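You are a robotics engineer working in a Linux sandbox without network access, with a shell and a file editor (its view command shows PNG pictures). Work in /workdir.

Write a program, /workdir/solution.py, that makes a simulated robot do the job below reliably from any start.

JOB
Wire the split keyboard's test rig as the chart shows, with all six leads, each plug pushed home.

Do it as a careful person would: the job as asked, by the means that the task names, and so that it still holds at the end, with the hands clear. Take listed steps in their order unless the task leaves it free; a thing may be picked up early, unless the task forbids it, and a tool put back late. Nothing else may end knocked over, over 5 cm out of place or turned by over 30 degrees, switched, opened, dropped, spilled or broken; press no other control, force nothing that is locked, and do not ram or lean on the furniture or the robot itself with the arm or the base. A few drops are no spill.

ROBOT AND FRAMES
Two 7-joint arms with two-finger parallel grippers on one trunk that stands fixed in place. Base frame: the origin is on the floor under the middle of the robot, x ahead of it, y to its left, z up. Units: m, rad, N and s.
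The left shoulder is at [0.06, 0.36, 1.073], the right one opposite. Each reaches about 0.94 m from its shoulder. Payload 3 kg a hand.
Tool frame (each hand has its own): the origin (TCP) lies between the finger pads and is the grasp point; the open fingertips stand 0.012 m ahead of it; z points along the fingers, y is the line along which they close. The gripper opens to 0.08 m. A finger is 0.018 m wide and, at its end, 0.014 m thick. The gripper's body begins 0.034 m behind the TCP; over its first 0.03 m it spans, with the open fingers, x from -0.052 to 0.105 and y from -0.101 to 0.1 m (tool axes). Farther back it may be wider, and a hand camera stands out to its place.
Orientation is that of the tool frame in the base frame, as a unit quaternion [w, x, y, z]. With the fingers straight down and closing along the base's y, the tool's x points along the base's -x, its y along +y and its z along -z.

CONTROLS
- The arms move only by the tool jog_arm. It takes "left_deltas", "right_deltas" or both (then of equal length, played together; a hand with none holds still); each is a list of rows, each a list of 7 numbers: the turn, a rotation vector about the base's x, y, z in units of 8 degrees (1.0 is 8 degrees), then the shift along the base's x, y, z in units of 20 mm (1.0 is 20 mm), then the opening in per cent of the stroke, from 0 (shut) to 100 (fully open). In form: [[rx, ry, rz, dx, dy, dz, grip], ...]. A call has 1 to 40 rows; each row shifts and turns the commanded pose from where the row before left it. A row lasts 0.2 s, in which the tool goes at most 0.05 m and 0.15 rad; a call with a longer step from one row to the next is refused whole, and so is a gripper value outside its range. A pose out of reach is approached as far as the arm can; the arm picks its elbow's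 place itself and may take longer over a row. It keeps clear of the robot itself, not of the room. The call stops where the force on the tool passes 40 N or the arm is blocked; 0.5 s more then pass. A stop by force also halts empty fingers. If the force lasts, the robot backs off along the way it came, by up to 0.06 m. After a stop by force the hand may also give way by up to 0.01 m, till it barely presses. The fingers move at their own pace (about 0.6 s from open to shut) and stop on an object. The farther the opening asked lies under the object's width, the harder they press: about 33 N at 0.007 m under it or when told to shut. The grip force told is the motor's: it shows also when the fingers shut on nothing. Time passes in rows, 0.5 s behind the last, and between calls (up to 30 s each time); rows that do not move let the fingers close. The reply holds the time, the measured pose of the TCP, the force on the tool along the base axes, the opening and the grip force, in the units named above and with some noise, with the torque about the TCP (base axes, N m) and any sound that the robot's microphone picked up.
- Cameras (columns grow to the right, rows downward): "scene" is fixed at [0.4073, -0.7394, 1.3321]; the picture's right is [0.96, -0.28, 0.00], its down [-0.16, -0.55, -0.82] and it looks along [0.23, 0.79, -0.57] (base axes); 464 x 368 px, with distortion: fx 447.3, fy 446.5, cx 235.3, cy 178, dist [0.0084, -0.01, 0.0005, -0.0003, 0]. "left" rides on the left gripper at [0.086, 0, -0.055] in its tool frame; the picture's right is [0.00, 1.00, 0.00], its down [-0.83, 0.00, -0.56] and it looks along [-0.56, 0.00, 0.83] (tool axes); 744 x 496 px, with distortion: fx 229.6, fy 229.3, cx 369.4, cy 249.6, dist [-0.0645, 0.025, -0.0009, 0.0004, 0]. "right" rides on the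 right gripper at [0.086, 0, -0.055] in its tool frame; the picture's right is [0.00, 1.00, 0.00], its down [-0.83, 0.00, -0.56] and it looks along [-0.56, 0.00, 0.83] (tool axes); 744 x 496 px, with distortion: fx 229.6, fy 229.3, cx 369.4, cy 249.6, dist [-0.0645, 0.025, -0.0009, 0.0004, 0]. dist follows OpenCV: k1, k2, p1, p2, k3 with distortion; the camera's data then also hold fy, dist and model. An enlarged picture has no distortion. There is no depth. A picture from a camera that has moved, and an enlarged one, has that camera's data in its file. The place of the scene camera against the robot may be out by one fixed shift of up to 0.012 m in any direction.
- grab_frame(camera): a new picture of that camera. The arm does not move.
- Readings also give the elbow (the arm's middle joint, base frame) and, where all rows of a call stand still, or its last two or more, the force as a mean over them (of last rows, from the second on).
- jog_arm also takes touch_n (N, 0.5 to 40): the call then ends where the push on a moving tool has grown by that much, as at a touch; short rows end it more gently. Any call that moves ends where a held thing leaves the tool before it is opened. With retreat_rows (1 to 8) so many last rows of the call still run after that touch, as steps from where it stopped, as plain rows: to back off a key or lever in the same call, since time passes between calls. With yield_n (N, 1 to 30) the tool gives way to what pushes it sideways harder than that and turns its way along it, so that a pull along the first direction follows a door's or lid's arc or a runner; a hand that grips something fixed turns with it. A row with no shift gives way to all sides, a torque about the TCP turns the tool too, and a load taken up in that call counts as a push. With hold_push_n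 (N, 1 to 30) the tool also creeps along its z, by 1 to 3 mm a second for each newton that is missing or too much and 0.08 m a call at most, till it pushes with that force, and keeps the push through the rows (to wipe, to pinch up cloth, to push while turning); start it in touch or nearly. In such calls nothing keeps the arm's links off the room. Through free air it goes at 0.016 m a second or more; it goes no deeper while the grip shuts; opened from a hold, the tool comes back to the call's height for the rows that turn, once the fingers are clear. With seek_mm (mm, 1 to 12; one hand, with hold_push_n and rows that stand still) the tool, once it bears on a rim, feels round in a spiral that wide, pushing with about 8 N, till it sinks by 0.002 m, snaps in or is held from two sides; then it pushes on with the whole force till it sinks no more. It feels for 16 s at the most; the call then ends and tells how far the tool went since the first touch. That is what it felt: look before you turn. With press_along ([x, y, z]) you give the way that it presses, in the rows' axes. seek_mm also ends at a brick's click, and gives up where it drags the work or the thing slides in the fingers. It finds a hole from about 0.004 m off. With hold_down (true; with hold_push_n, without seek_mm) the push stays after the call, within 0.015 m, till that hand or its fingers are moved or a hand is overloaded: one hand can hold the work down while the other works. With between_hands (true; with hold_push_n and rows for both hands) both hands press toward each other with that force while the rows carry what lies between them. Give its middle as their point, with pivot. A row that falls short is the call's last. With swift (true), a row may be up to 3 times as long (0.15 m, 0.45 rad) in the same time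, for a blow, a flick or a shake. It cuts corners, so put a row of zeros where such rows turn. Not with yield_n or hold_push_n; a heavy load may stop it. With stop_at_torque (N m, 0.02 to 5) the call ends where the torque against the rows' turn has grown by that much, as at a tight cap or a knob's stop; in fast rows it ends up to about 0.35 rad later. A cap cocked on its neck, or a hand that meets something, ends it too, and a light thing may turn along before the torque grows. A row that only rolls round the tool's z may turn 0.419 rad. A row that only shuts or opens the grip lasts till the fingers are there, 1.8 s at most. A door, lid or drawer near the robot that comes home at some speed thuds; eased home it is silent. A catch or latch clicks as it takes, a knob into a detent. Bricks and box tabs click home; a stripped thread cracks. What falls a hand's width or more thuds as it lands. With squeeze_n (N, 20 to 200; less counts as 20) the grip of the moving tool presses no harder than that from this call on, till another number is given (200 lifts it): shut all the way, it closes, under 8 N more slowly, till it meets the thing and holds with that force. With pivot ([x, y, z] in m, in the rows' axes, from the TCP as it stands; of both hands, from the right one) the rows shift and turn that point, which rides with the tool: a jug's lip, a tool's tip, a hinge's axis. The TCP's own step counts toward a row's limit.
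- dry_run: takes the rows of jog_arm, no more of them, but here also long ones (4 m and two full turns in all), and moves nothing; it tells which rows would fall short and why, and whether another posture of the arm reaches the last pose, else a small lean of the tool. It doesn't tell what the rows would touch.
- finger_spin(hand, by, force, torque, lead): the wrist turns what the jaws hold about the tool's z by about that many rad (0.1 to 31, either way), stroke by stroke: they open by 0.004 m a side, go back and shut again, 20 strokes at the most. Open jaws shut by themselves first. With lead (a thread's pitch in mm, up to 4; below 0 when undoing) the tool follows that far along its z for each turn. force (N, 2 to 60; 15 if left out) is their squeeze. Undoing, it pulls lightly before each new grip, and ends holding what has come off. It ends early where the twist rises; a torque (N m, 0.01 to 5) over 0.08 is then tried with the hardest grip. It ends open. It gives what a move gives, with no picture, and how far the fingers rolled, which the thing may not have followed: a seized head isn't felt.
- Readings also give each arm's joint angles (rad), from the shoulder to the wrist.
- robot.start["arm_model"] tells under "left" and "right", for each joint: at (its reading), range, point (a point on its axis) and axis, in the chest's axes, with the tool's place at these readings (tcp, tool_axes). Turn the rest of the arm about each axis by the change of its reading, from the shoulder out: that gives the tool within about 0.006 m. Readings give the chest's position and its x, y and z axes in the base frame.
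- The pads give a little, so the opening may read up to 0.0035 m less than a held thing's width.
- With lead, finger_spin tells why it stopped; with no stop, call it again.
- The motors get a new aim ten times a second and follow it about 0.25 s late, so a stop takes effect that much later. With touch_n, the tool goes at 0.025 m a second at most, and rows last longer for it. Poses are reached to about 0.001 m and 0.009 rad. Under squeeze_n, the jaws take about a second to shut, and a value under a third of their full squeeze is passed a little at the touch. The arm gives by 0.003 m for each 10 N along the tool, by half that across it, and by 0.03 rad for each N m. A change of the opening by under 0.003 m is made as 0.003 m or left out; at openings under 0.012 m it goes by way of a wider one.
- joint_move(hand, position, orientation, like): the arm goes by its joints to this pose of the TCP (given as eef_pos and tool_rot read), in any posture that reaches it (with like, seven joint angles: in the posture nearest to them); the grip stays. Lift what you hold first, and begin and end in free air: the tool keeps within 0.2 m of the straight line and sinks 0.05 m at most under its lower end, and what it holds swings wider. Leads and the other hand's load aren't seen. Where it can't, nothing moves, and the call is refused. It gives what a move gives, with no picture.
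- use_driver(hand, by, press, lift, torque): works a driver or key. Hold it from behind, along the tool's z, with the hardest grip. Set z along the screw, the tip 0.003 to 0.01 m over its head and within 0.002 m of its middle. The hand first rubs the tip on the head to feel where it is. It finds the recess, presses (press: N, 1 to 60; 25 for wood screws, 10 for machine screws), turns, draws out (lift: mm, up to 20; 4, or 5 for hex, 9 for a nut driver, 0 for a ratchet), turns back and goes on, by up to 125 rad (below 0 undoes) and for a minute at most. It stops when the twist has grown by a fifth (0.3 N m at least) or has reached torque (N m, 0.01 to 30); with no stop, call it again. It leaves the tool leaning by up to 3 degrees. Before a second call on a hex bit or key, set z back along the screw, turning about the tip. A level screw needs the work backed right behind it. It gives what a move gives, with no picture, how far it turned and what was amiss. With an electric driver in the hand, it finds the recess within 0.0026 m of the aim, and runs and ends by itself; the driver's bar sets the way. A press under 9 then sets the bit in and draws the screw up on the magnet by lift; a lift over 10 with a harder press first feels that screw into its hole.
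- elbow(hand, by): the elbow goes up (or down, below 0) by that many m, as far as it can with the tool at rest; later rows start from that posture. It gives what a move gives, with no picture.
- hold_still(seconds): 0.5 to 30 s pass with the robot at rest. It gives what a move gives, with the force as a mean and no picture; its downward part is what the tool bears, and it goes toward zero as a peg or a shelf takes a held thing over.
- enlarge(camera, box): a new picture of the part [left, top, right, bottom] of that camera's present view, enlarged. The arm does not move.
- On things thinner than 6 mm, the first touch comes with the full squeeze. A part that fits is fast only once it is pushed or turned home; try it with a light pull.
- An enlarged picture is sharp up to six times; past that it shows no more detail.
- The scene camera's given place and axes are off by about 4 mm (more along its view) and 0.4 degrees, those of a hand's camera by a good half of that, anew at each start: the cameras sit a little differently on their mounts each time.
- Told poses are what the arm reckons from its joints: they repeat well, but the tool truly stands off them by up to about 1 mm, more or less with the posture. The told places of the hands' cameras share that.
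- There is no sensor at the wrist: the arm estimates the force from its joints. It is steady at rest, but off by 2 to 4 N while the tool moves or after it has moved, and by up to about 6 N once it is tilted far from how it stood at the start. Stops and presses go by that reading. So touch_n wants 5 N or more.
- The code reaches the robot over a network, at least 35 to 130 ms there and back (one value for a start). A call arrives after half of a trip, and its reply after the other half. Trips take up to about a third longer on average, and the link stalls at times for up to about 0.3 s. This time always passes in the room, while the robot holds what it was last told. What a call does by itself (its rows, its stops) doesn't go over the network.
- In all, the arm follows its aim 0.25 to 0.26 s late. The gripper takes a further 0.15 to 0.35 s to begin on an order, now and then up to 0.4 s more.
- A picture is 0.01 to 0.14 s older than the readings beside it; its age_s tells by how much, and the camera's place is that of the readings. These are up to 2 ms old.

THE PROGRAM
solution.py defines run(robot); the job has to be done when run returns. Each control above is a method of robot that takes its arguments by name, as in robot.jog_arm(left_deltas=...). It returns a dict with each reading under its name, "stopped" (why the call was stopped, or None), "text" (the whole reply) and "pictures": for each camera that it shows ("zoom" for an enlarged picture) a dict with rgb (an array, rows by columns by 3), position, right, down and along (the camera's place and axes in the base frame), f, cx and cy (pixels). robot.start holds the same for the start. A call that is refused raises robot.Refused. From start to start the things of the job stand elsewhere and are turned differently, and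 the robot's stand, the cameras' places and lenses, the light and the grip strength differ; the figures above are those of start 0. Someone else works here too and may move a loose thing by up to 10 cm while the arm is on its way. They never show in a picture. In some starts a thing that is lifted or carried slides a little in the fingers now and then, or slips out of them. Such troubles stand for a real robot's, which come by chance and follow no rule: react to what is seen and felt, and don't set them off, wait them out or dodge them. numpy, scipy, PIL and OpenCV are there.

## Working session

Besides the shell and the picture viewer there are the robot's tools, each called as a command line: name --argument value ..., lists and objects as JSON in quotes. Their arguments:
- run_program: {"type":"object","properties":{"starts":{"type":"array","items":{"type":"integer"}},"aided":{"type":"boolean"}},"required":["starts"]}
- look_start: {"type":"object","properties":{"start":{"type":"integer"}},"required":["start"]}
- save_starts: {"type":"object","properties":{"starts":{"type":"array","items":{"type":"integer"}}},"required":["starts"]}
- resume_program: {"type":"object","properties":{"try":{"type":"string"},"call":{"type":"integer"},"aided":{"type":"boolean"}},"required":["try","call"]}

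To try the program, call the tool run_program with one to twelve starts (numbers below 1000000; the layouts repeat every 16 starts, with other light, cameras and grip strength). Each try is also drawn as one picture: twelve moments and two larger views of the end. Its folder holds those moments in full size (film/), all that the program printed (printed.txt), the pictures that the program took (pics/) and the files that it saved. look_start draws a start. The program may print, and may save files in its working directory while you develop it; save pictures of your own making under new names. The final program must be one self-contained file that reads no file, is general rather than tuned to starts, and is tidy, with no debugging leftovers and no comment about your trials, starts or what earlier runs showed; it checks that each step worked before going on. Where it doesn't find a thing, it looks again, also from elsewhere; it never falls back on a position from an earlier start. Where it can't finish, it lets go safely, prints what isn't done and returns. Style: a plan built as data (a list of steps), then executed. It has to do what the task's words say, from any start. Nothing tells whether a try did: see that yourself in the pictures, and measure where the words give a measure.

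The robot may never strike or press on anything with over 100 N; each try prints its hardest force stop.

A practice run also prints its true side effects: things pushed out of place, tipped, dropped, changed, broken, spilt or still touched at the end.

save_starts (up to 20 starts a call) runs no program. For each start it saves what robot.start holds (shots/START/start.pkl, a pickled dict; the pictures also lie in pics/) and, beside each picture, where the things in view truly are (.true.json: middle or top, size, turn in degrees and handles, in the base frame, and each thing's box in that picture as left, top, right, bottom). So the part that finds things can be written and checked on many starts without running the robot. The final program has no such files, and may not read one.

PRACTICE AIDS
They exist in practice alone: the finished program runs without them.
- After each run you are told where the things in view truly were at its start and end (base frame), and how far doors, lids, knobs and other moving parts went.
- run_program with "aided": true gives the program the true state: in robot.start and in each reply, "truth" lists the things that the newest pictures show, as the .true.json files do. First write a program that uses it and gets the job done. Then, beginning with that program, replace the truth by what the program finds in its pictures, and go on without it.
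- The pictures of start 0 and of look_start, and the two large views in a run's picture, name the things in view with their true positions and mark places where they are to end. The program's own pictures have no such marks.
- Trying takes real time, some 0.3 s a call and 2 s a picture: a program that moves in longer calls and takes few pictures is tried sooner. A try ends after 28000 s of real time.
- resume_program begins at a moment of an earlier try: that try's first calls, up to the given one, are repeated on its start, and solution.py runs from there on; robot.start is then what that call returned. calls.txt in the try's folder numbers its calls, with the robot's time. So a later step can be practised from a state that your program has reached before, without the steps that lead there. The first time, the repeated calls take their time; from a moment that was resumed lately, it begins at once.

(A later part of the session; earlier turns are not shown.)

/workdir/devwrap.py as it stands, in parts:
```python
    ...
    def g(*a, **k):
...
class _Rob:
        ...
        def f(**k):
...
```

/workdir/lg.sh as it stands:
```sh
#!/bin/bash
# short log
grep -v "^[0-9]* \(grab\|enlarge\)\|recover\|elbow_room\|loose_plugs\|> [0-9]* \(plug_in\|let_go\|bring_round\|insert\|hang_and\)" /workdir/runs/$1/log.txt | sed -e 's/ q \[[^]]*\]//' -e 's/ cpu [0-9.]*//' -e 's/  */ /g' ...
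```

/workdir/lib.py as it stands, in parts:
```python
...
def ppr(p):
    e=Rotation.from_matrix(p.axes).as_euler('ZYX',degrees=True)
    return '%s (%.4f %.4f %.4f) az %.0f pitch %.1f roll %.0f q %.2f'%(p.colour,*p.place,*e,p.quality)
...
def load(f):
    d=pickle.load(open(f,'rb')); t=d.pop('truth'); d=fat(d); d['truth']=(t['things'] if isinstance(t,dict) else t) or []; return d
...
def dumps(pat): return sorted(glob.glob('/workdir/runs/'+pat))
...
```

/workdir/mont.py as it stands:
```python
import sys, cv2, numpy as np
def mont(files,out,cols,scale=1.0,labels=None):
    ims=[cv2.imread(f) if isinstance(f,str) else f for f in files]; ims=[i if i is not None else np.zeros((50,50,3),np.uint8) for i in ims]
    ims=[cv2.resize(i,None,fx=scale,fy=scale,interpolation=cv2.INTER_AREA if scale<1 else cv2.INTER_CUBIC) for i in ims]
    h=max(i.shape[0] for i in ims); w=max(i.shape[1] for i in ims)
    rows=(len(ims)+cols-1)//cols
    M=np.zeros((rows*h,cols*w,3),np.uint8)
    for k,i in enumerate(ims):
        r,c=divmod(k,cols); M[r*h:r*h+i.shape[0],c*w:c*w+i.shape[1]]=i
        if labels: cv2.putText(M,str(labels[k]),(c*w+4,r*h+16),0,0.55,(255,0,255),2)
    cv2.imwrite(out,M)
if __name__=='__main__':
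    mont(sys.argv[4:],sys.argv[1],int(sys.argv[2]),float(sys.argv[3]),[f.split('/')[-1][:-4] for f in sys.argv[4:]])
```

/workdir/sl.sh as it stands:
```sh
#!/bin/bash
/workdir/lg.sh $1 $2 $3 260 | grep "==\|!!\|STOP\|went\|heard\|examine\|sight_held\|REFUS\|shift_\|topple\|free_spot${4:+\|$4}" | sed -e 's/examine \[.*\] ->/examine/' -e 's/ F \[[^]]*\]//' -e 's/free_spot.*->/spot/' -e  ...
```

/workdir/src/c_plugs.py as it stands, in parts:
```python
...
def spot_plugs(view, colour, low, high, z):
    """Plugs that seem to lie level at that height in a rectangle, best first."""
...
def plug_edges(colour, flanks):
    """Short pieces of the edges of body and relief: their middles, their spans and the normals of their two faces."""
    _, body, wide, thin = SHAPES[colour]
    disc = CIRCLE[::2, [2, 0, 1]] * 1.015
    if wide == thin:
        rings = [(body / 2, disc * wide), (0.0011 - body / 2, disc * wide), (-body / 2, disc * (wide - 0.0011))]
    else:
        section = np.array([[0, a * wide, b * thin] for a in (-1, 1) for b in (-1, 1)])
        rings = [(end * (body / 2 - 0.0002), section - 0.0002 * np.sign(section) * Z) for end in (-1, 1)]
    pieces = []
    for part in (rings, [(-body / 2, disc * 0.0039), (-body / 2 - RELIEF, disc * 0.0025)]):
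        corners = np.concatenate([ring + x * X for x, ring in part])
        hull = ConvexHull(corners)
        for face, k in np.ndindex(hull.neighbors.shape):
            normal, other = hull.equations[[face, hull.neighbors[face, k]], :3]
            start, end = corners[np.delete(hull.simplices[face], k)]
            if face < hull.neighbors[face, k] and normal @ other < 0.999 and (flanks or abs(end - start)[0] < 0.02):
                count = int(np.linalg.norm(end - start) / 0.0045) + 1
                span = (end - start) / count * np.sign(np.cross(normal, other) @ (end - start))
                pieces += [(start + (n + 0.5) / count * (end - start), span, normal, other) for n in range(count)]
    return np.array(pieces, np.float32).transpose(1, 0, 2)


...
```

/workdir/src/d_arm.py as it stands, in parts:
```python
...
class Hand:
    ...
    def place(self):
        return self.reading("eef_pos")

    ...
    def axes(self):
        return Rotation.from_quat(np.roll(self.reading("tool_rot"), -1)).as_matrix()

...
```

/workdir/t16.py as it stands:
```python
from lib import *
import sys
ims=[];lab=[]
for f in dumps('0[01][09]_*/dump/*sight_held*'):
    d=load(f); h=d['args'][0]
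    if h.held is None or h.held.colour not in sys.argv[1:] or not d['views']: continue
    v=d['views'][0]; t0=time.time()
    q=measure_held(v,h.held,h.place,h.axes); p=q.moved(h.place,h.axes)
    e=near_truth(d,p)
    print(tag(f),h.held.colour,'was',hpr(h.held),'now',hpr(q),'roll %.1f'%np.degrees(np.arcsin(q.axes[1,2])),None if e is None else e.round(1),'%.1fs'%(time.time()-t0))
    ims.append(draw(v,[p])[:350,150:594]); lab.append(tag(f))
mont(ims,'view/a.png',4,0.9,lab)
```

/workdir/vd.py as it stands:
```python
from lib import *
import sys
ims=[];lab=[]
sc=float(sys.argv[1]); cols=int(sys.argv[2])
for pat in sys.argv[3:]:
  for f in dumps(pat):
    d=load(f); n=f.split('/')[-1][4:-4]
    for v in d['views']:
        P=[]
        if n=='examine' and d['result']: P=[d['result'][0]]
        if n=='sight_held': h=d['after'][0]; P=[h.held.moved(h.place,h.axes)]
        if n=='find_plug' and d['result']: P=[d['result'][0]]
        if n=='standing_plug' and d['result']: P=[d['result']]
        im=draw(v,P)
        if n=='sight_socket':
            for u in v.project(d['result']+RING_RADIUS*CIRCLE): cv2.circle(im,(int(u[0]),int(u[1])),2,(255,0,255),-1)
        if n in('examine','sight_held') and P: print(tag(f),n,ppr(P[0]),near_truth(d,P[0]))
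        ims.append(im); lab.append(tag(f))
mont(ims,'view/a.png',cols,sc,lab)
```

```bash
cd /workdir; sed -i 's/section - 0.0002 \* np.sign(section) \* Z)/section - np.sign(section) * [0, 0.0001, 0.0002])/' src/c_plugs.py; python t16.py white | cut -c1-140; grep -h "!!" runs/0{08,09,10}*/log.txt | grep -v plug_in | cut -c1-80 | sort | uniq -c | sort -rn; grep -il "slip\|leaves\|left the" runs/*/log.txt; ./sl.sh 010_start44 0 500 | cut -c1-110 | head -90
```

```text
009_19:138 white was [-1.1 -0.  16.1] ang 71.4 q0.00 now [-1.6  0.3 11.7] ang 78.4 q0.86 roll 1.1 [-1.4  0.  -1.9] 0.6s
010_34:307 white was [-3.8  0.  10.6] ang 72.1 q0.00 now [-5.1 -0.5  9.7] ang 82.9 q0.72 roll 0.5 [-1.2 -0.2  0.6] 0.5s
010_34:339 white was [-3.5 -0.  12.2] ang 72.4 q0.00 now [-4.8 -0.4 11.9] ang 72.3 q0.91 roll -0.0 [-0.6  0.5 -1.2] 0.6s
010_34:346 white was [-2.4 -0.4 15. ] ang 54.4 q0.73 now [-3.9  0.1 10.1] ang 79.4 q0.88 roll -0.3 [-0.5  0.3  0.1] 0.6s
010_35:160 white was [-4.2 -0.  11.8] ang 71.9 q0.00 now [-3.3  0.3 12.1] ang 72.8 q0.84 roll 1.6 [-0.2  1.1 -1.4] 0.6s
010_35:194 white was [-3.5 -0.  13.1] ang 71.9 q0.00 now [-6.7 -0.2 14. ] ang 71.9 q0.91 roll 0.1 [ 1.  -0.2 -3. ] 0.6s
010_44:247 white was [-4.  -0.  11.4] ang 71.9 q0.00 now [-5.7  0.3 12.5] ang 72.4 q0.92 roll -0.3 [ 0.1 -0.3 -2.1] 0.6s
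     11   !! shift_plug the fingers came down on something
     11   !! close_on the fingers came down on something
      7   !! insert the plug did not go home
      5   !! insert the right arm fell short: None
      5   !! grasp there is no room to grip the plug
      5   !! examine the plug is no longer where it was seen
      3   !! insert the plug sits too crooked for its socket
      2   !! recover the right arm has no clear way
      2   !! put_down the right arm has no clear way
      2   !! examine the plug could not be measured
      2   !! examine the left arm has no clear way
      1   !! lay_down the right arm has no clear way
      1   !! lay_down the right arm fell short: stopped in row 4 (right hand): the force
      1   !! insert the left arm fell short: None
      1   !! hang_and_lay joint_move was refused: it found no way there; nothing moved
== 34 red tester POWER L]
 > 43 examine [<red [0.6808 0.0538 0.7468] az-9 p0.6 r0 q0.84>
 > 50 spot [0.521 0.0307 0.7417]
 > 56 ([-2.8513 -0.4045 10.5937] ang 64.0 q0.83)
59 t121 r 3 [0.7759, -0.087, 0.8049] gap 0.0106 STOP: sank went: [0.0017, -0.0009, -0.0035]
 !! insert the right arm fell short: None
65 t136 r 9 [0.6522, -0.0877, 0.7749] gap 0.011 STOP: touch
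== 67 red tester POWER L]
 !! examine the plug could not be measured
 > 77 examine None
== 77 red tester POWER L]
 !! examine the plug could not be measured
 > 86 examine None
== 86 red left POWER]
 > 95 examine [<red [ 0.6574 -0.084 0.7514] az174 p23.6 r0 q0.72>
 !! close_on the fingers came down on something
 !! shift
 > 98 shift
== 100 red left POWER]
 > 109 examine [<red [ 0.6571 -0.0834 0.751 ] az175 p24.5 r0 q0.73>
 !! close_on the fingers came down on something
 !! shift
 > 112 shift
== 114 red left POWER]
 > 123 examine [<red [ 0.6573 -0.083 0.751 ] az174 p24.7 r0 q0.73>
126 t243 r 9 [0.6568, -0.0827, 0.763] gap 0.0201 STOP: touch
 !! close_on the fingers came down on something
 !! shift
 > 126 shift
== 128 red tester POWER R]
 > 137 examine [<red [ 0.5721 -0.1993 0.7463] az1 p0.3 r0 q0.80>
 > 141 spot [ 0.653 -0.2414 0.7417]
 > 147 shift
 > 156 examine [<red [ 0.653 -0.2396 0.7464] az12 p0.3 r0 q0.79>
 > 163 spot [ 0.529 -0.2633 0.7417]
165 joint_move REFUSED it found no way there; nothing moved
167 joint_move REFUSED it found no way there; nothing moved
 > 174 ([-2.9615 -0.3682 10.6186] ang 63.8 q0.85)
177 t333 r 3 [0.7749, -0.1338, 0.7957] gap 0.0106 STOP: sank went: [0.0005, 0.0003, -0.0128] heard: snap
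== 179 red right POWER]
 > 189 examine [<red [ 0.546 -0.2789 0.7461] az-157 p-1.7 r0 q0.80>
192 t358 r 9 [0.5457, -0.279, 0.7557] gap 0.0205 STOP: touch
 > 193 spot [ 0.557 -0.2553 0.7417]
 > 199 shift
 > 208 examine [<red [ 0.5579 -0.2553 0.746 ] az-148 p-0.8 r0 q0.79>
214 joint_move REFUSED it found no way there; nothing moved
 > 219 ([-2.249 -0.3034 7.8109] ang 75.0 q0.68)
222 t408 r 3 [0.7327, -0.3246, 0.791] gap 0.0106 STOP: sank went: [-0.0008, 0.0002, -0.0149] heard: snap
== 224 white tester USB]
 > 234 examine [<white [ 0.6425 -0.15 0.7451] az19 p-0.5 r7 q0.70>
 > 241 spot [0.525 0.0167 0.7417]
 > 247 ([-2.448 -0.1514 14.6806] ang 54.6 q0.75)
250 t478 r 3 [0.7352, -0.1133, 0.8085] gap 0.0152 went: [0.005, -0.0035, -0.002]
 !! insert the right arm fell short: None
256 t492 r 9 [0.6511, -0.1153, 0.7754] gap 0.0152 STOP: touch
== 258 white tester USB]
 > 268 examine [<white [ 0.6438 -0.1075 0.7495] az-155 p-0.1 r71 q0.60>
 > 272 topple
 > 282 examine [<white [ 0.6385 -0.1001 0.7515] az-152 p1.8 r-100 q0.38>
 > 285 topple
 > 295 examine [<white [ 0.5361 -0.0022 0.745 ] az144 p1.4 r-3 q0.79>
 > 299 spot [0.657 0.0291 0.7417]
 > 305 shift
 > 315 examine [<white [0.6548 0.0313 0.7444] az171 p0.5 r-3 q0.77>
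 > 319 spot [0.653 0.0397 0.7417]
 > 325 shift
== 325 white tester USB]
```

```bash
cd /workdir; ./sl.sh 010_start34 74 500 | cut -c1-110 | head -120; grep elbow_room runs/010_start34/log.txt | sed -e 's/ cpu.*//' | cut -c1-100 | head -40
```

```text
== 74 red tester POWER L]
 > 83 examine [<red [0.6999 0.0067 0.75 ] az166 p22.7 r0 q0.78>
86 t172 l 9 [0.7002, 0.0063, 0.7633] gap 0.0205 STOP: touch
 !! close_on the fingers came down on something
 !! shift
 > 86 shift
== 88 red tester POWER L]
 > 98 examine [<red [0.7004 0.0064 0.7506] az165 p23.9 r0 q0.78>
101 t198 l 9 [0.6998, 0.0056, 0.7631] gap 0.0197 STOP: touch
 !! close_on the fingers came down on something
 !! shift
 > 101 shift
== 103 red left POWER]
 > 113 examine [<red [0.7 0.0065 0.7502] az166 p23.3 r0 q0.78>
116 t223 l 9 [0.7002, 0.0053, 0.7633] gap 0.0194 STOP: touch
 !! close_on the fingers came down on something
 !! shift
 > 116 shift
== 118 red left POWER]
 > 128 examine [<red [0.6999 0.0068 0.7497] az165 p22.7 r0 q0.79>
 !! close_on the fingers came down on something
 !! shift
 > 131 shift
== 133 red left POWER]
 > 143 examine [<red [0.6999 0.0068 0.7499] az166 p22.6 r0 q0.78>
146 t276 l 9 [0.7, 0.0064, 0.7632] gap 0.02 STOP: touch
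 !! close_on the fingers came down on something
 !! shift
 > 146 shift
== 148 red tester POWER R]
 > 158 examine [<red [ 0.6214 -0.1035 0.7465] az-4 p-0.3 r0 q0.83>
 > 162 spot [ 0.7034 -0.1289 0.7413]
 > 168 shift
 > 177 examine [<red [ 0.7039 -0.1262 0.7474] az-0 p1.7 r0 q0.82>
 > 184 spot [ 0.5834 -0.1401 0.7413]
 > 190 ([-4.6682 -0.4606 10.6088] ang 66.0 q0.81)
193 t358 r 3 [0.8245, -0.0347, 0.8011] gap 0.0108 STOP: sank went: [-0.0004, 0.0001, -0.0077] heard: snap
== 195 red right POWER]
 > 204 examine [<red [ 0.6031 -0.1525 0.7462] az-161 p-2.9 r0 q0.80>
 > 208 spot [ 0.5974 -0.1345 0.7413]
 > 214 shift
 > 223 examine [<red [ 0.6004 -0.1328 0.7471] az-164 p-2.6 r0 q0.81>
 > 227 spot [ 0.5954 -0.1191 0.7413]
 > 233 shift
 > 242 examine [<red [ 0.5955 -0.1193 0.7456] az-163 p-1.0 r0 q0.81>
 > 246 spot [ 0.5974 -0.1171 0.7413]
 > 252 shift
 > 261 examine [<red [ 0.5976 -0.1162 0.7462] az-162 p-2.1 r0 q0.81>
 > 270 ([ 0.2611 -0.4383 6.4571] ang 72.5 q0.73)
273 t469 r 3 [0.783, -0.2261, 0.7994] gap 0.0108 STOP: sank went: [-0.0018, -0.0002, -0.0091] heard: snap
== 275 white tester USB]
 !! examine the plug is no longer where it was seen
 > 285 examine None
== 285 white tester USB]
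 > 294 examine [<white [ 0.6927 -0.0478 0.7455] az32 p1.3 r-2 q0.54>
 > 301 spot [0.5894 0.1201 0.7413]
 > 307 ([-2.6274 -0.6617 16.7588] ang 52.9 q0.64)
310 t536 r 3 [0.7705, -0.009, 0.8033] gap 0.0151 STOP: sank went: [-0.0092, 0.0021, -0.006]
 !! insert the right arm fell short: None
 !! lay_down the right arm has no clear way
== 315 white tester USB]
316 t550 joint r 0 [0.3699, -0.5002, 0.9701] gap 0.0251 heard: thud
 > 326 examine [<white [0.5806 0.0952 0.7439] az122 p-0.4 r-3 q0.74>
 > 333 spot [0.5894 0.1221 0.7413]
 > 339 ([-2.4461 -0.3624 14.9902] ang 54.4 q0.73)
342 t613 l 3 [0.7807, -0.0169, 0.8092] gap 0.0151 went: [0.0004, -0.006, -0.0015]
 > 346 ([-4.2157 0.1459 10.3342] ang 79.4 q0.78)
349 t624 l 3 [0.7811, -0.0105, 0.7978] gap 0.0151 STOP: sank went: [-0.0007, -0.0005, -0.0072] heard: snap
== 351 white left USB]
 > 360 examine [<white [0.6322 0.1297 0.7479] az73 p4.2 r-92 q0.78>
 > 363 topple
 > 373 examine [<white [0.6432 0.1202 0.7495] az58 p11.5 r-90 q0.74>
 > 376 topple
 > 386 examine [<white [0.6515 0.1131 0.7503] az44 p11.7 r-98 q0.70>
 > 389 topple
 > 399 examine [<white [0.6557 0.1072 0.7502] az41 p9.5 r-100 q0.72>
 > 402 topple
== 404 white left USB]
 > 414 examine [<white [0.6548 0.1088 0.7495] az43 p6.8 r-100 q0.68>
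 > 417 topple
 > 427 examine [<white [0.656 0.1084 0.7493] az41 p2.1 r75 q0.75>
 > 430 topple
 > 440 examine [<white [0.6542 0.1085 0.7485] az44 p0.5 r75 q0.76>
 > 443 topple
 > 453 examine [<white [0.6577 0.1055 0.7514] az39 p14.9 r-98 q0.70>
 > 456 topple
== 458 white left USB]
 > 468 examine [<white [0.6548 0.1088 0.7484] az42 p-0.2 r75 q0.73>
 > 471 topple
 > 481 examine [<white [0.6538 0.1066 0.7489] az44 p-0.2 r74 q0.75>
 > 484 topple
 > 494 examine [<white [0.6549 0.1071 0.7482] az42 p-0.7 r74 q0.76>
 > 497 topple
  > 42 elbow_room [. <red [0.7074 0.0962 0.7453] az0 p0.0 r0 q0.99> 0.7393] -> 0.0185
  > 42 elbow_room [. <red [0.7054 0.1382 0.7453] az0 p0.0 r0 q0.99> 0.7393] -> 0.0275
  > 48 elbow_room [. <red [0.7019 0.1387 0.746 ] az3 p0.7 r0 q0.79> 0.7393] -> 0.0275
  > 77 elbow_room [. <red [0.7014 0.0068 0.7453] az170 p0.0 r0 q1.00> 0.7393] -> 0.0045
  > 83 elbow_room [. <red [0.6999 0.0067 0.75  ] az166 p22.7 r0 q0.78> 0.7393] -> 0.0055
  > 92 elbow_room [. <red [0.7034 0.0059 0.7453] az170 p0.0 r0 q0.99> 0.7393] -> 0.0025
  > 98 elbow_room [. <red [0.7004 0.0064 0.7506] az165 p23.9 r0 q0.78> 0.7393] -> 0.0065
  > 107 elbow_room [. <red [0.7014 0.0066 0.7453] az170 p0.0 r0 q1.00> 0.7393] -> 0.0025
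  > 113 elbow_room [. <red [0.7    0.0065 0.7502] az166 p23.3 r0 q0.78> 0.7393] -> 0.0065
  > 122 elbow_room [. <red [0.7014 0.0068 0.7453] az170 p0.0 r0 q1.00> 0.7393] -> 0.0025
  > 128 elbow_room [. <red [0.6999 0.0068 0.7497] az165 p22.7 r0 q0.79> 0.7393] -> 0.0055
  > 137 elbow_room [. <red [0.7034 0.0065 0.7453] az170 p0.0 r0 q1.00> 0.7393] -> 0.0025
  > 143 elbow_room [. <red [0.6999 0.0068 0.7499] az166 p22.6 r0 q0.78> 0.7393] -> 0.0065
  > 152 elbow_room [. <red [ 0.6254 -0.0599  0.7453] az0 p0.0 r0 q1.00> 0.7393] -> 0.0025
  > 152 elbow_room [. <red [ 0.6194 -0.1039  0.7453] az-10 p0.0 r0 q0.99> 0.7393] -> 0.0025
  > 158 elbow_room [. <red [ 0.6214 -0.1035  0.7465] az-4 p-0.3 r0 q0.83> 0.7393] -> 0.0065
  > 171 elbow_room [. <red [ 0.7054 -0.1259  0.7453] az0 p0.0 r0 q1.00> 0.7393] -> 0.0275
  > 177 elbow_room [. <red [ 0.7039 -0.1262  0.7474] az-0 p1.7 r0 q0.82> 0.7393] -> 0.0275
  > 204 elbow_room [. <red [ 0.6031 -0.1525  0.7462] az-161 p-2.9 r0 q0.80> 0.7393] -> 0.0025
  > 223 elbow_room [. <red [ 0.6004 -0.1328  0.7471] az-164 p-2.6 r0 q0.81> 0.7393] -> 0.0025
  > 242 elbow_room [. <red [ 0.5955 -0.1193  0.7456] az-163 p-1.0 r0 q0.81> 0.7393] -> 0.0155
  > 261 elbow_room [. <red [ 0.5976 -0.1162  0.7462] az-162 p-2.1 r0 q0.81> 0.7393] -> 0.0185
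  > 279 elbow_room [. <white [ 0.6954 -0.0491  0.7438] az30 p0.0 r0 q0.97> 0.7393] -> 0.0025
  > 279 elbow_room [. <white [ 0.7134 -0.1151  0.7438] az0 p0.0 r0 q0.96> 0.7393] -> 0.0025
  > 288 elbow_room [. <white [ 0.6954 -0.0493  0.7438] az30 p0.0 r0 q0.96> 0.7393] -> 0.0025
  > 288 elbow_room [. <white [ 0.7154 -0.1153  0.7438] az0 p0.0 r0 q0.94> 0.7393] -> 0.0025
  > 294 elbow_room [. <white [ 0.6927 -0.0478  0.7455] az32 p1.3 r-2 q0.54> 0.7393] -> 0.0275
  > 320 elbow_room [. <white [0.5814 0.0957 0.7438] az120 p0.0 r0 q0.90> 0.7393] -> 0.0205
  > 326 elbow_room [. <white [0.5806 0.0952 0.7439] az122 p-0.4 r-3 q0.74> 0.7393] -> 0.0205
  > 515 elbow_room [. <yellow [0.6854 0.2009 0.7448] az0 p0.0 r0 q1.00> 0.7393] -> 0.0025
  > 515 elbow_room [. <yellow [0.6854 0.2429 0.7448] az0 p0.0 r0 q1.00> 0.7393] -> 0.0025
  > 521 elbow_room [. <yellow [0.6833 0.243  0.7452] az1 p-4.6 r0 q0.79> 0.7393] -> 0.0275
  > 549 elbow_room [. <yellow [0.6178 0.1527 0.7456] az151 p3.2 r0 q0.78> 0.7393] -> 0.0025
  > 563 elbow_room [. <yellow [0.6195 0.1539 0.7448] az154 p0.4 r0 q0.81> 0.7393] -> 0.0025
  > 577 elbow_room [. <yellow [0.6196 0.1537 0.745 ] az154 p-0.3 r0 q0.79> 0.7393] -> 0.0025
  > 586 elbow_room [. <yellow [ 0.6614 -0.2399  0.7448] az0 p0.0 r0 q1.00> 0.7393] -> 0.0025
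  > 586 elbow_room [. <yellow [ 0.6634 -0.1979  0.7448] az0 p0.0 r0 q0.99> 0.7393] -> 0.0025
  > 592 elbow_room [. <yellow [ 0.6618 -0.2392  0.7465] az-1 p0.9 r0 q0.78> 0.7393] -> 0.0275
  > 620 elbow_room [. <yellow [ 0.5983 -0.188   0.7465] az-156 p0.9 r0 q0.81> 0.7393] -> 0.0275
  > 638 elbow_room [. <blue [0.7014 0.0247 0.7448] az0 p0.0 r0 q0.97> 0.7393] -> 0.0175
```

```bash
cd /workdir; ./sl.sh 010_start33 0 500 | cut -c1-110 | head -90
```

```text
== 36 red tester POWER L]
 > 48 examine [<red [0.7251 0.2722 0.7467] az8 p0.6 r0 q0.79>
 > 55 spot [0.5796 0.2566 0.742 ]
57 joint_move REFUSED it found no way there; nothing moved
 > 63 ([-2.7611 -0.5685 9.918 ] ang 63.3 q0.81)
66 t127 l 3 [0.825, 0.1136, 0.801] gap 0.0111 STOP: sank went: [-0.0004, -0.0001, -0.0074] heard: snap
== 68 red left POWER]
 > 78 examine [<red [0.5765 0.205 0.746 ] az161 p-0.1 r0 q0.80>
 > 82 spot [0.5916 0.1625 0.742 ]
 > 88 shift
 > 97 examine [<red [0.5885 0.1658 0.7457] az-169 p-0.7 r0 q0.80>
 > 106 ([-3.2941 -0.2157 8.592 ] ang 75.0 q0.82)
109 t200 l 3 [0.7831, 0.309, 0.7997] gap 0.0111 STOP: sank went: [-0.0007, -0.0001, -0.0074] heard: snap
== 111 red tester POWER R]
 > 121 examine [<red [ 0.6752 -0.0666 0.746 ] az-4 p-0.3 r0 q0.80>
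 > 128 spot [ 0.5836 -0.0494 0.742 ]
 > 134 ([-1.0666 -0.0288 10.0964] ang 63.3 q0.77)
137 t269 l 3 [0.8263, 0.0659, 0.8039] gap 0.0111 went: [0.0016, 0.0002, -0.0038]
138 t271 l 8 [0.8258, 0.0659, 0.799] gap 0.0111 heard: snap
== 140 red right POWER]
 > 149 examine [<red [ 0.605 -0.0499 0.7454] az-161 p-0.4 r0 q0.80>
 > 158 ([-5.1988 -0.3754 9.8401] ang 75.0 q0.70)
161 t309 l 3 [0.7831, -0.135, 0.8004] gap 0.0111 STOP: sank went: [-0.0002, -0.0001, -0.008] heard: snap
== 163 white tester USB]
 !! examine the plug is no longer where it was seen
 > 172 examine None
== 172 white tester USB]
 !! examine the plug is no longer where it was seen
 > 181 examine None
== 181 white tester USB]
185 t350 l 8 [0.5748, 0.4231, 0.8375] gap 0.08 heard: pop
 !! examine the plug is no longer where it was seen
 > 190 examine None
== 190 white left USB]
 !! examine the plug is no longer where it was seen
 > 199 examine None
== 199 white left USB]
200 t370 l 19 [0.6322, 0.1606, 0.9104] gap 0.08 heard: pop
```

```bash
cd /workdir; ls runs/010_start34/dump | grep find | tr '\n' ' '; ls runs/010_start33/dump | grep find| tr '\n' ' '; python vd.py 0.8 3 '010_start34/dump/152_find*' '010_start34/dump/19*_find*' '010_start34/dump/279_find*' '010_start34/dump/54*_find*' '010_start33/dump/16*_find*' '010_start33/dump/07*_find*'
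```

```text
042_find_plug.pkl 077_find_plug.pkl 092_find_plug.pkl 107_find_plug.pkl 122_find_plug.pkl 137_find_plug.pkl 152_find_plug.pkl 171_find_plug.pkl 198_find_plug.pkl 217_find_plug.pkl 236_find_plug.pkl 255_find_plug.pkl 279_find_plug.pkl 288_find_plug.pkl 320_find_plug.pkl 354_find_plug.pkl 367_find_plug.pkl 380_find_plug.pkl 393_find_plug.pkl 408_find_plug.pkl 421_find_plug.pkl 434_find_plug.pkl 447_find_plug.pkl 462_find_plug.pkl 475_find_plug.pkl 488_find_plug.pkl 501_find_plug.pkl 515_find_plug.pkl 543_find_plug.pkl 557_find_plug.pkl 571_find_plug.pkl 586_find_plug.pkl 614_find_plug.pkl 638_find_plug.pkl 657_find_plug.pkl 042_find_plug.pkl 072_find_plug.pkl 091_find_plug.pkl 115_find_plug.pkl 143_find_plug.pkl 166_find_plug.pkl 175_find_plug.pkl 184_find_plug.pkl 193_find_plug.pkl 
```

View /workdir/view/a.png

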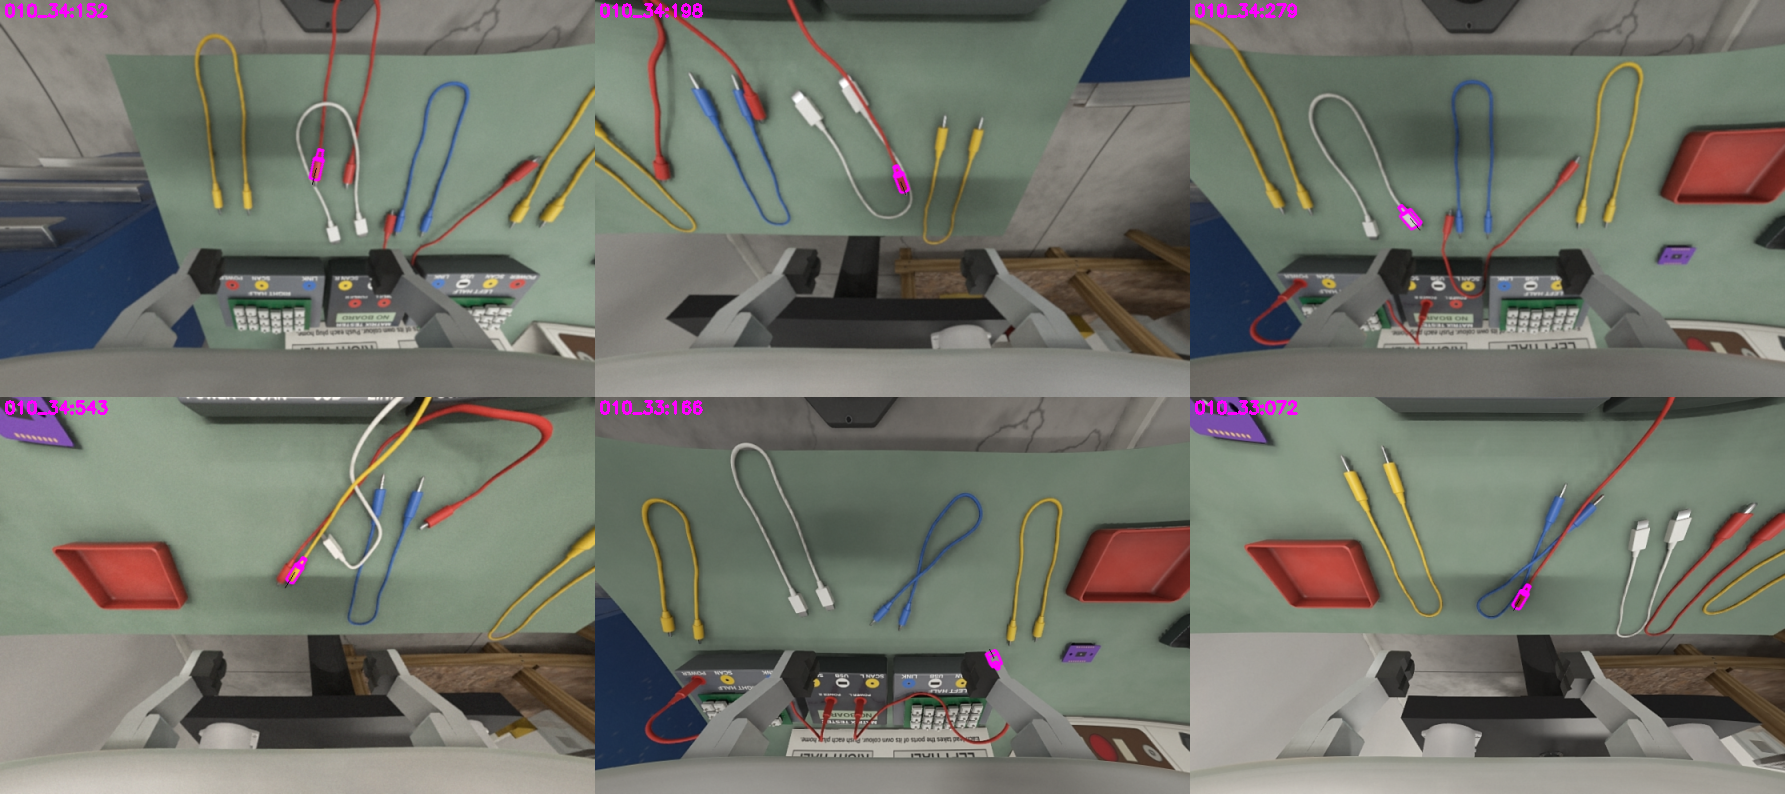

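```bash
cd /workdir; ./lg.sh 010_start35 150 158 120;  python - <<'P'
import cv2,glob
from mont import mont
fs=[('35',n) for n in (153,155,156,157,158)]+[('35',n) for n in (187,189,190,191,192)]+[('44',n) for n in (240,242,243,244,245)]
import os
fs=[f for f in fs if os.path.exists(f'runs/010_start{f[0]}/obs/{f[1]:03d}.jpg')]
ims=[cv2.imread(f'runs/010_start{s}/obs/{n:03d}.jpg')[::-1,::-1][:400,60:560] for s,n in fs]
mont(ims,'view/a.png',5,0.75,[f'{s}:{n}' for s,n in fs])
P
```

```text
150 t273 jog_a r 9 [0.7152, -0.125, 0.7539] z [ 0.29 -0.05 -0.96] gap 0.0338 F [0.1, -0.9, 2.6] 
151 t274 jog_a r 1 [0.7151, -0.1249, 0.754] z [ 0.29 -0.05 -0.96] gap 0.015 F [-1.1, -0.2, 2.4] 
 > 151 close_on [right held([-4.2387 -0. 11.7984] ang 71.9 q0.00) <white [ 0.7225 -0.1263 0.744 ] az-10 p1.1 r3 q0.72> [
152 t279 jog_a r 20 [0.5906, 0.0205, 1.1602] z [ 0.29 -0.05 -0.96] gap 0.015 F [0.8, 0.4, 0.4] 
 > 154 free_spot [. . white [0.5906 0.0205 0.7408]] -> [0.5906 0.0245 0.7428]
155 t285 joint r 0 [0.5289, 0.0353, 1.1606] z [-0.17 -0. -0.99] gap 0.015 F [0.4, 0.3, 1.2] 
156 t289 joint r 0 [0.5292, 0.0358, 1.1404] z [ 0.95 -0. -0.32] gap 0.015 F [-0.1, 0.1, 0.3] 
157 t294 jog_a r 21 [0.6457, -0.0421, 0.8911] z [ 0.95 -0. -0.31] gap 0.015 F [1.1, 1.3, 1.2] 
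158 t296 jog_a r 10 [0.7453, -0.1096, 0.8354] z [ 0.95 0. -0.3 ] gap 0.015 F [-0.1, -0.6, 0.9] 
```

View /workdir/view/a.png

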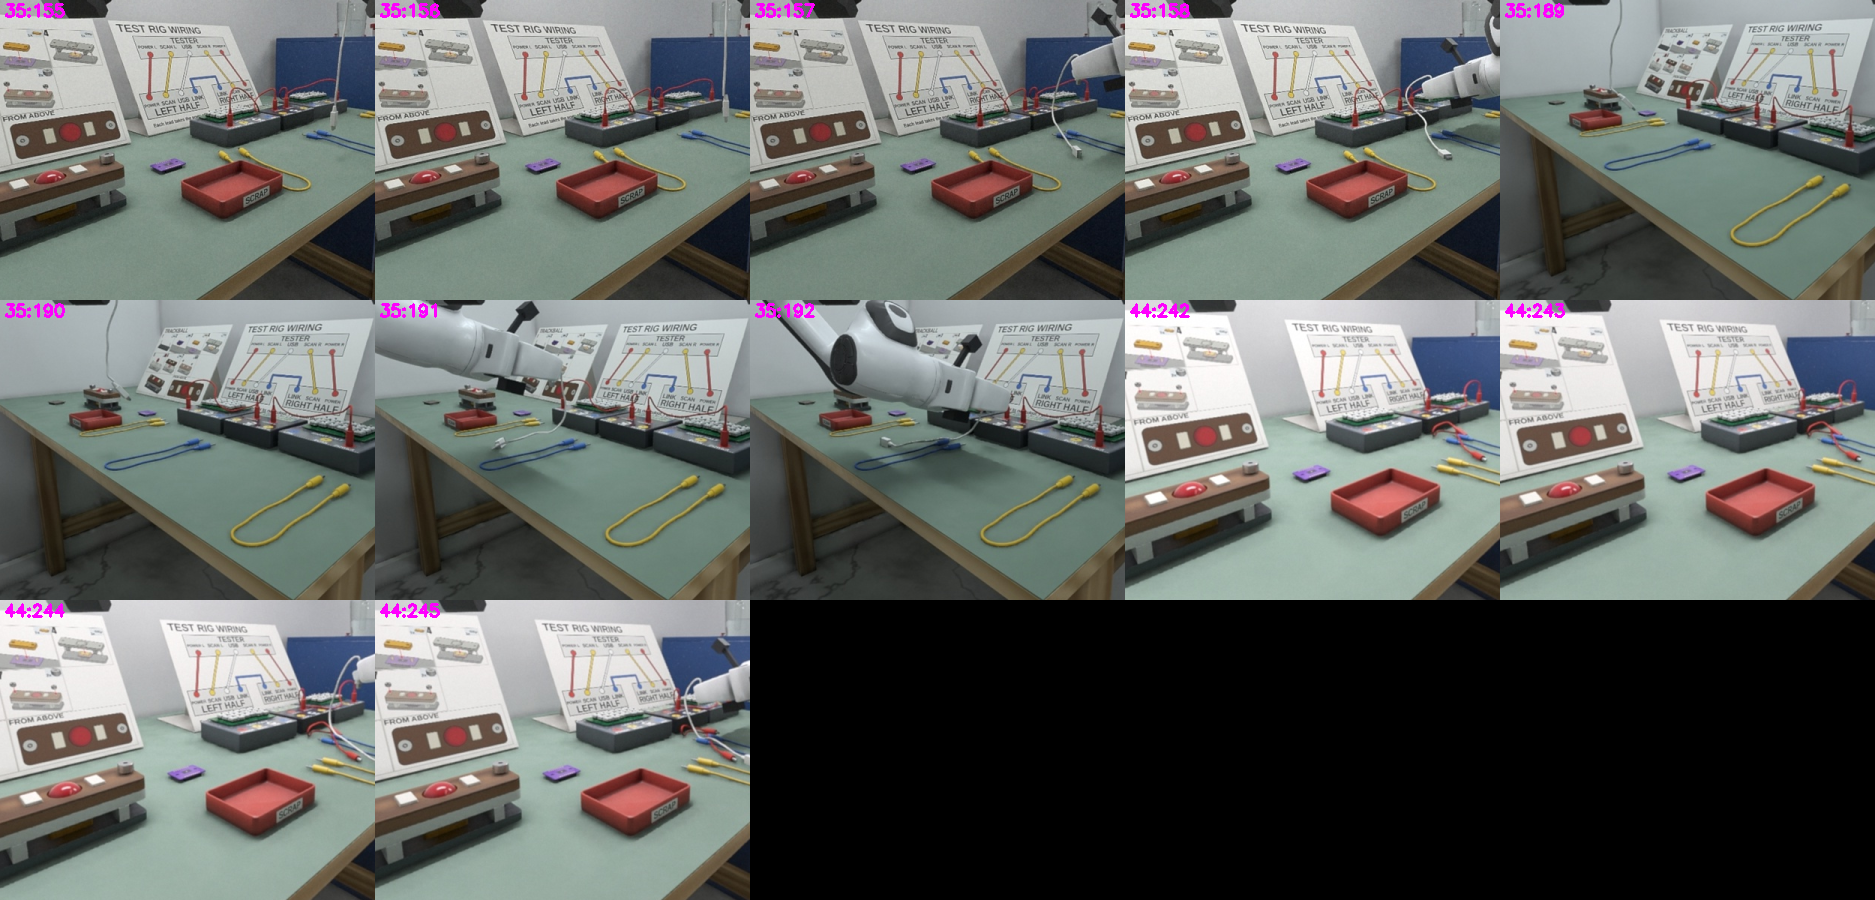

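```bash
cd /workdir; python - <<'P'
from lib import *
d=load(dumps('010_start33/dump/*survey*')[0]); V=d['views']; print(len(V))
ims=[v.rgb[:,:,::-1] for v in V if v.axes[2,2]<-0.5 and v.tool_axes[2,2]>-0.5]
import cv2
im=cv2.resize(ims[0][:260,130:620],None,fx=2.6,fy=2.6,interpolation=cv2.INTER_CUBIC); cv2.imwrite('view/a.png',im)
P
ls view | head -50
```

```text
10
a.png
b.png
lefts.png
s0.png
s16.png
scenes.png
```

View /workdir/view/a.png

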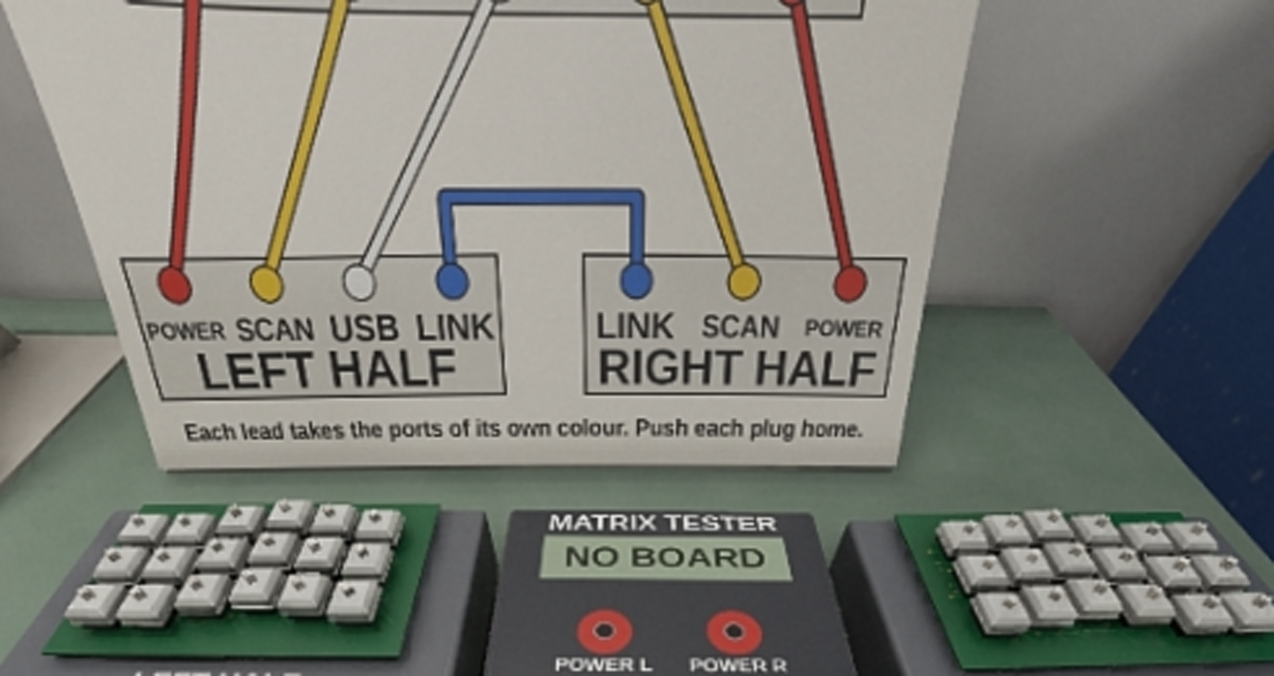

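```bash
cd /workdir; python vd.py 0.7 4 '010_start34/dump/285_exam*' '010_start34/dump/294_exam*' '010_start44/dump/077_exam*' '010_start44/dump/282_exam*'; python - <<'P'
from lib import *
for n in ('010_start34/dump/285*','010_start34/dump/294_ex*','010_start44/dump/077_ex*'):
    d=load(dumps(n)[0]); g=d['args'][1]; print(ppr(g)); V=d['views'][::-1]
    print([ppr(p) for p in spot_plugs(V[0],g.colour,g.place-0.035,g.place+0.035,g.place[2])], V[0].mat)
    print([ (t['name'],t['centre']) for t in d['truth'] if g.colour in t['name']])
P
```

```text
010_34:294 examine white (0.6927 -0.0478 0.7455) az 32 pitch 1.3 roll -2 q 0.54 [-0.1994 -0.3305  1.523 ]
010_34:294 examine white (0.6927 -0.0478 0.7455) az 32 pitch 1.3 roll -2 q 0.54 [-0.1994 -0.3305  1.523 ]
010_44:282 examine white (0.6385 -0.1001 0.7515) az -152 pitch 1.8 roll -100 q 0.38 [-0.5914  2.3602  2.5574]
010_44:282 examine white (0.6385 -0.1001 0.7515) az -152 pitch 1.8 roll -100 q 0.38 [-0.5914  2.3602  2.5574]
white (0.6954 -0.0491 0.7438) az 30 pitch 0.0 roll 0 q 0.97
[] [114. 122. 111.]
[('white usb lead', [0.603, -0.109, 0.743]), ('white plug', [0.692, -0.048, 0.744]), ('white plug', [0.711, -0.113, 0.744])]
white (0.6954 -0.0493 0.7438) az 30 pitch 0.0 roll 0 q 0.96
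['white (0.6984 -0.0463 0.7438) az 30 pitch 0.0 roll 0 q 0.72'] [114. 122. 111.]
[('white usb lead', [0.603, -0.109, 0.743]), ('white plug', [0.692, -0.048, 0.744]), ('white plug', [0.711, -0.113, 0.744])]
red (0.7170 -0.0778 0.7457) az -90 pitch 0.0 roll 0 q 0.83
['red (0.6900 -0.1028 0.7457) az -20 pitch 0.0 roll 0 q 0.63'] [110. 119. 108.]
[('red power lead', [0.673, -0.058, 0.751]), ('red plug', [0.659, -0.084, 0.751]), ('red plug', [0.568, 0.019, 0.746]), ('red power lead', [0.468, -0.177, 0.742]), ('red plug', [0.573, -0.158, 0.746]), ('red plug', [0.572, -0.2, 0.746])]
```

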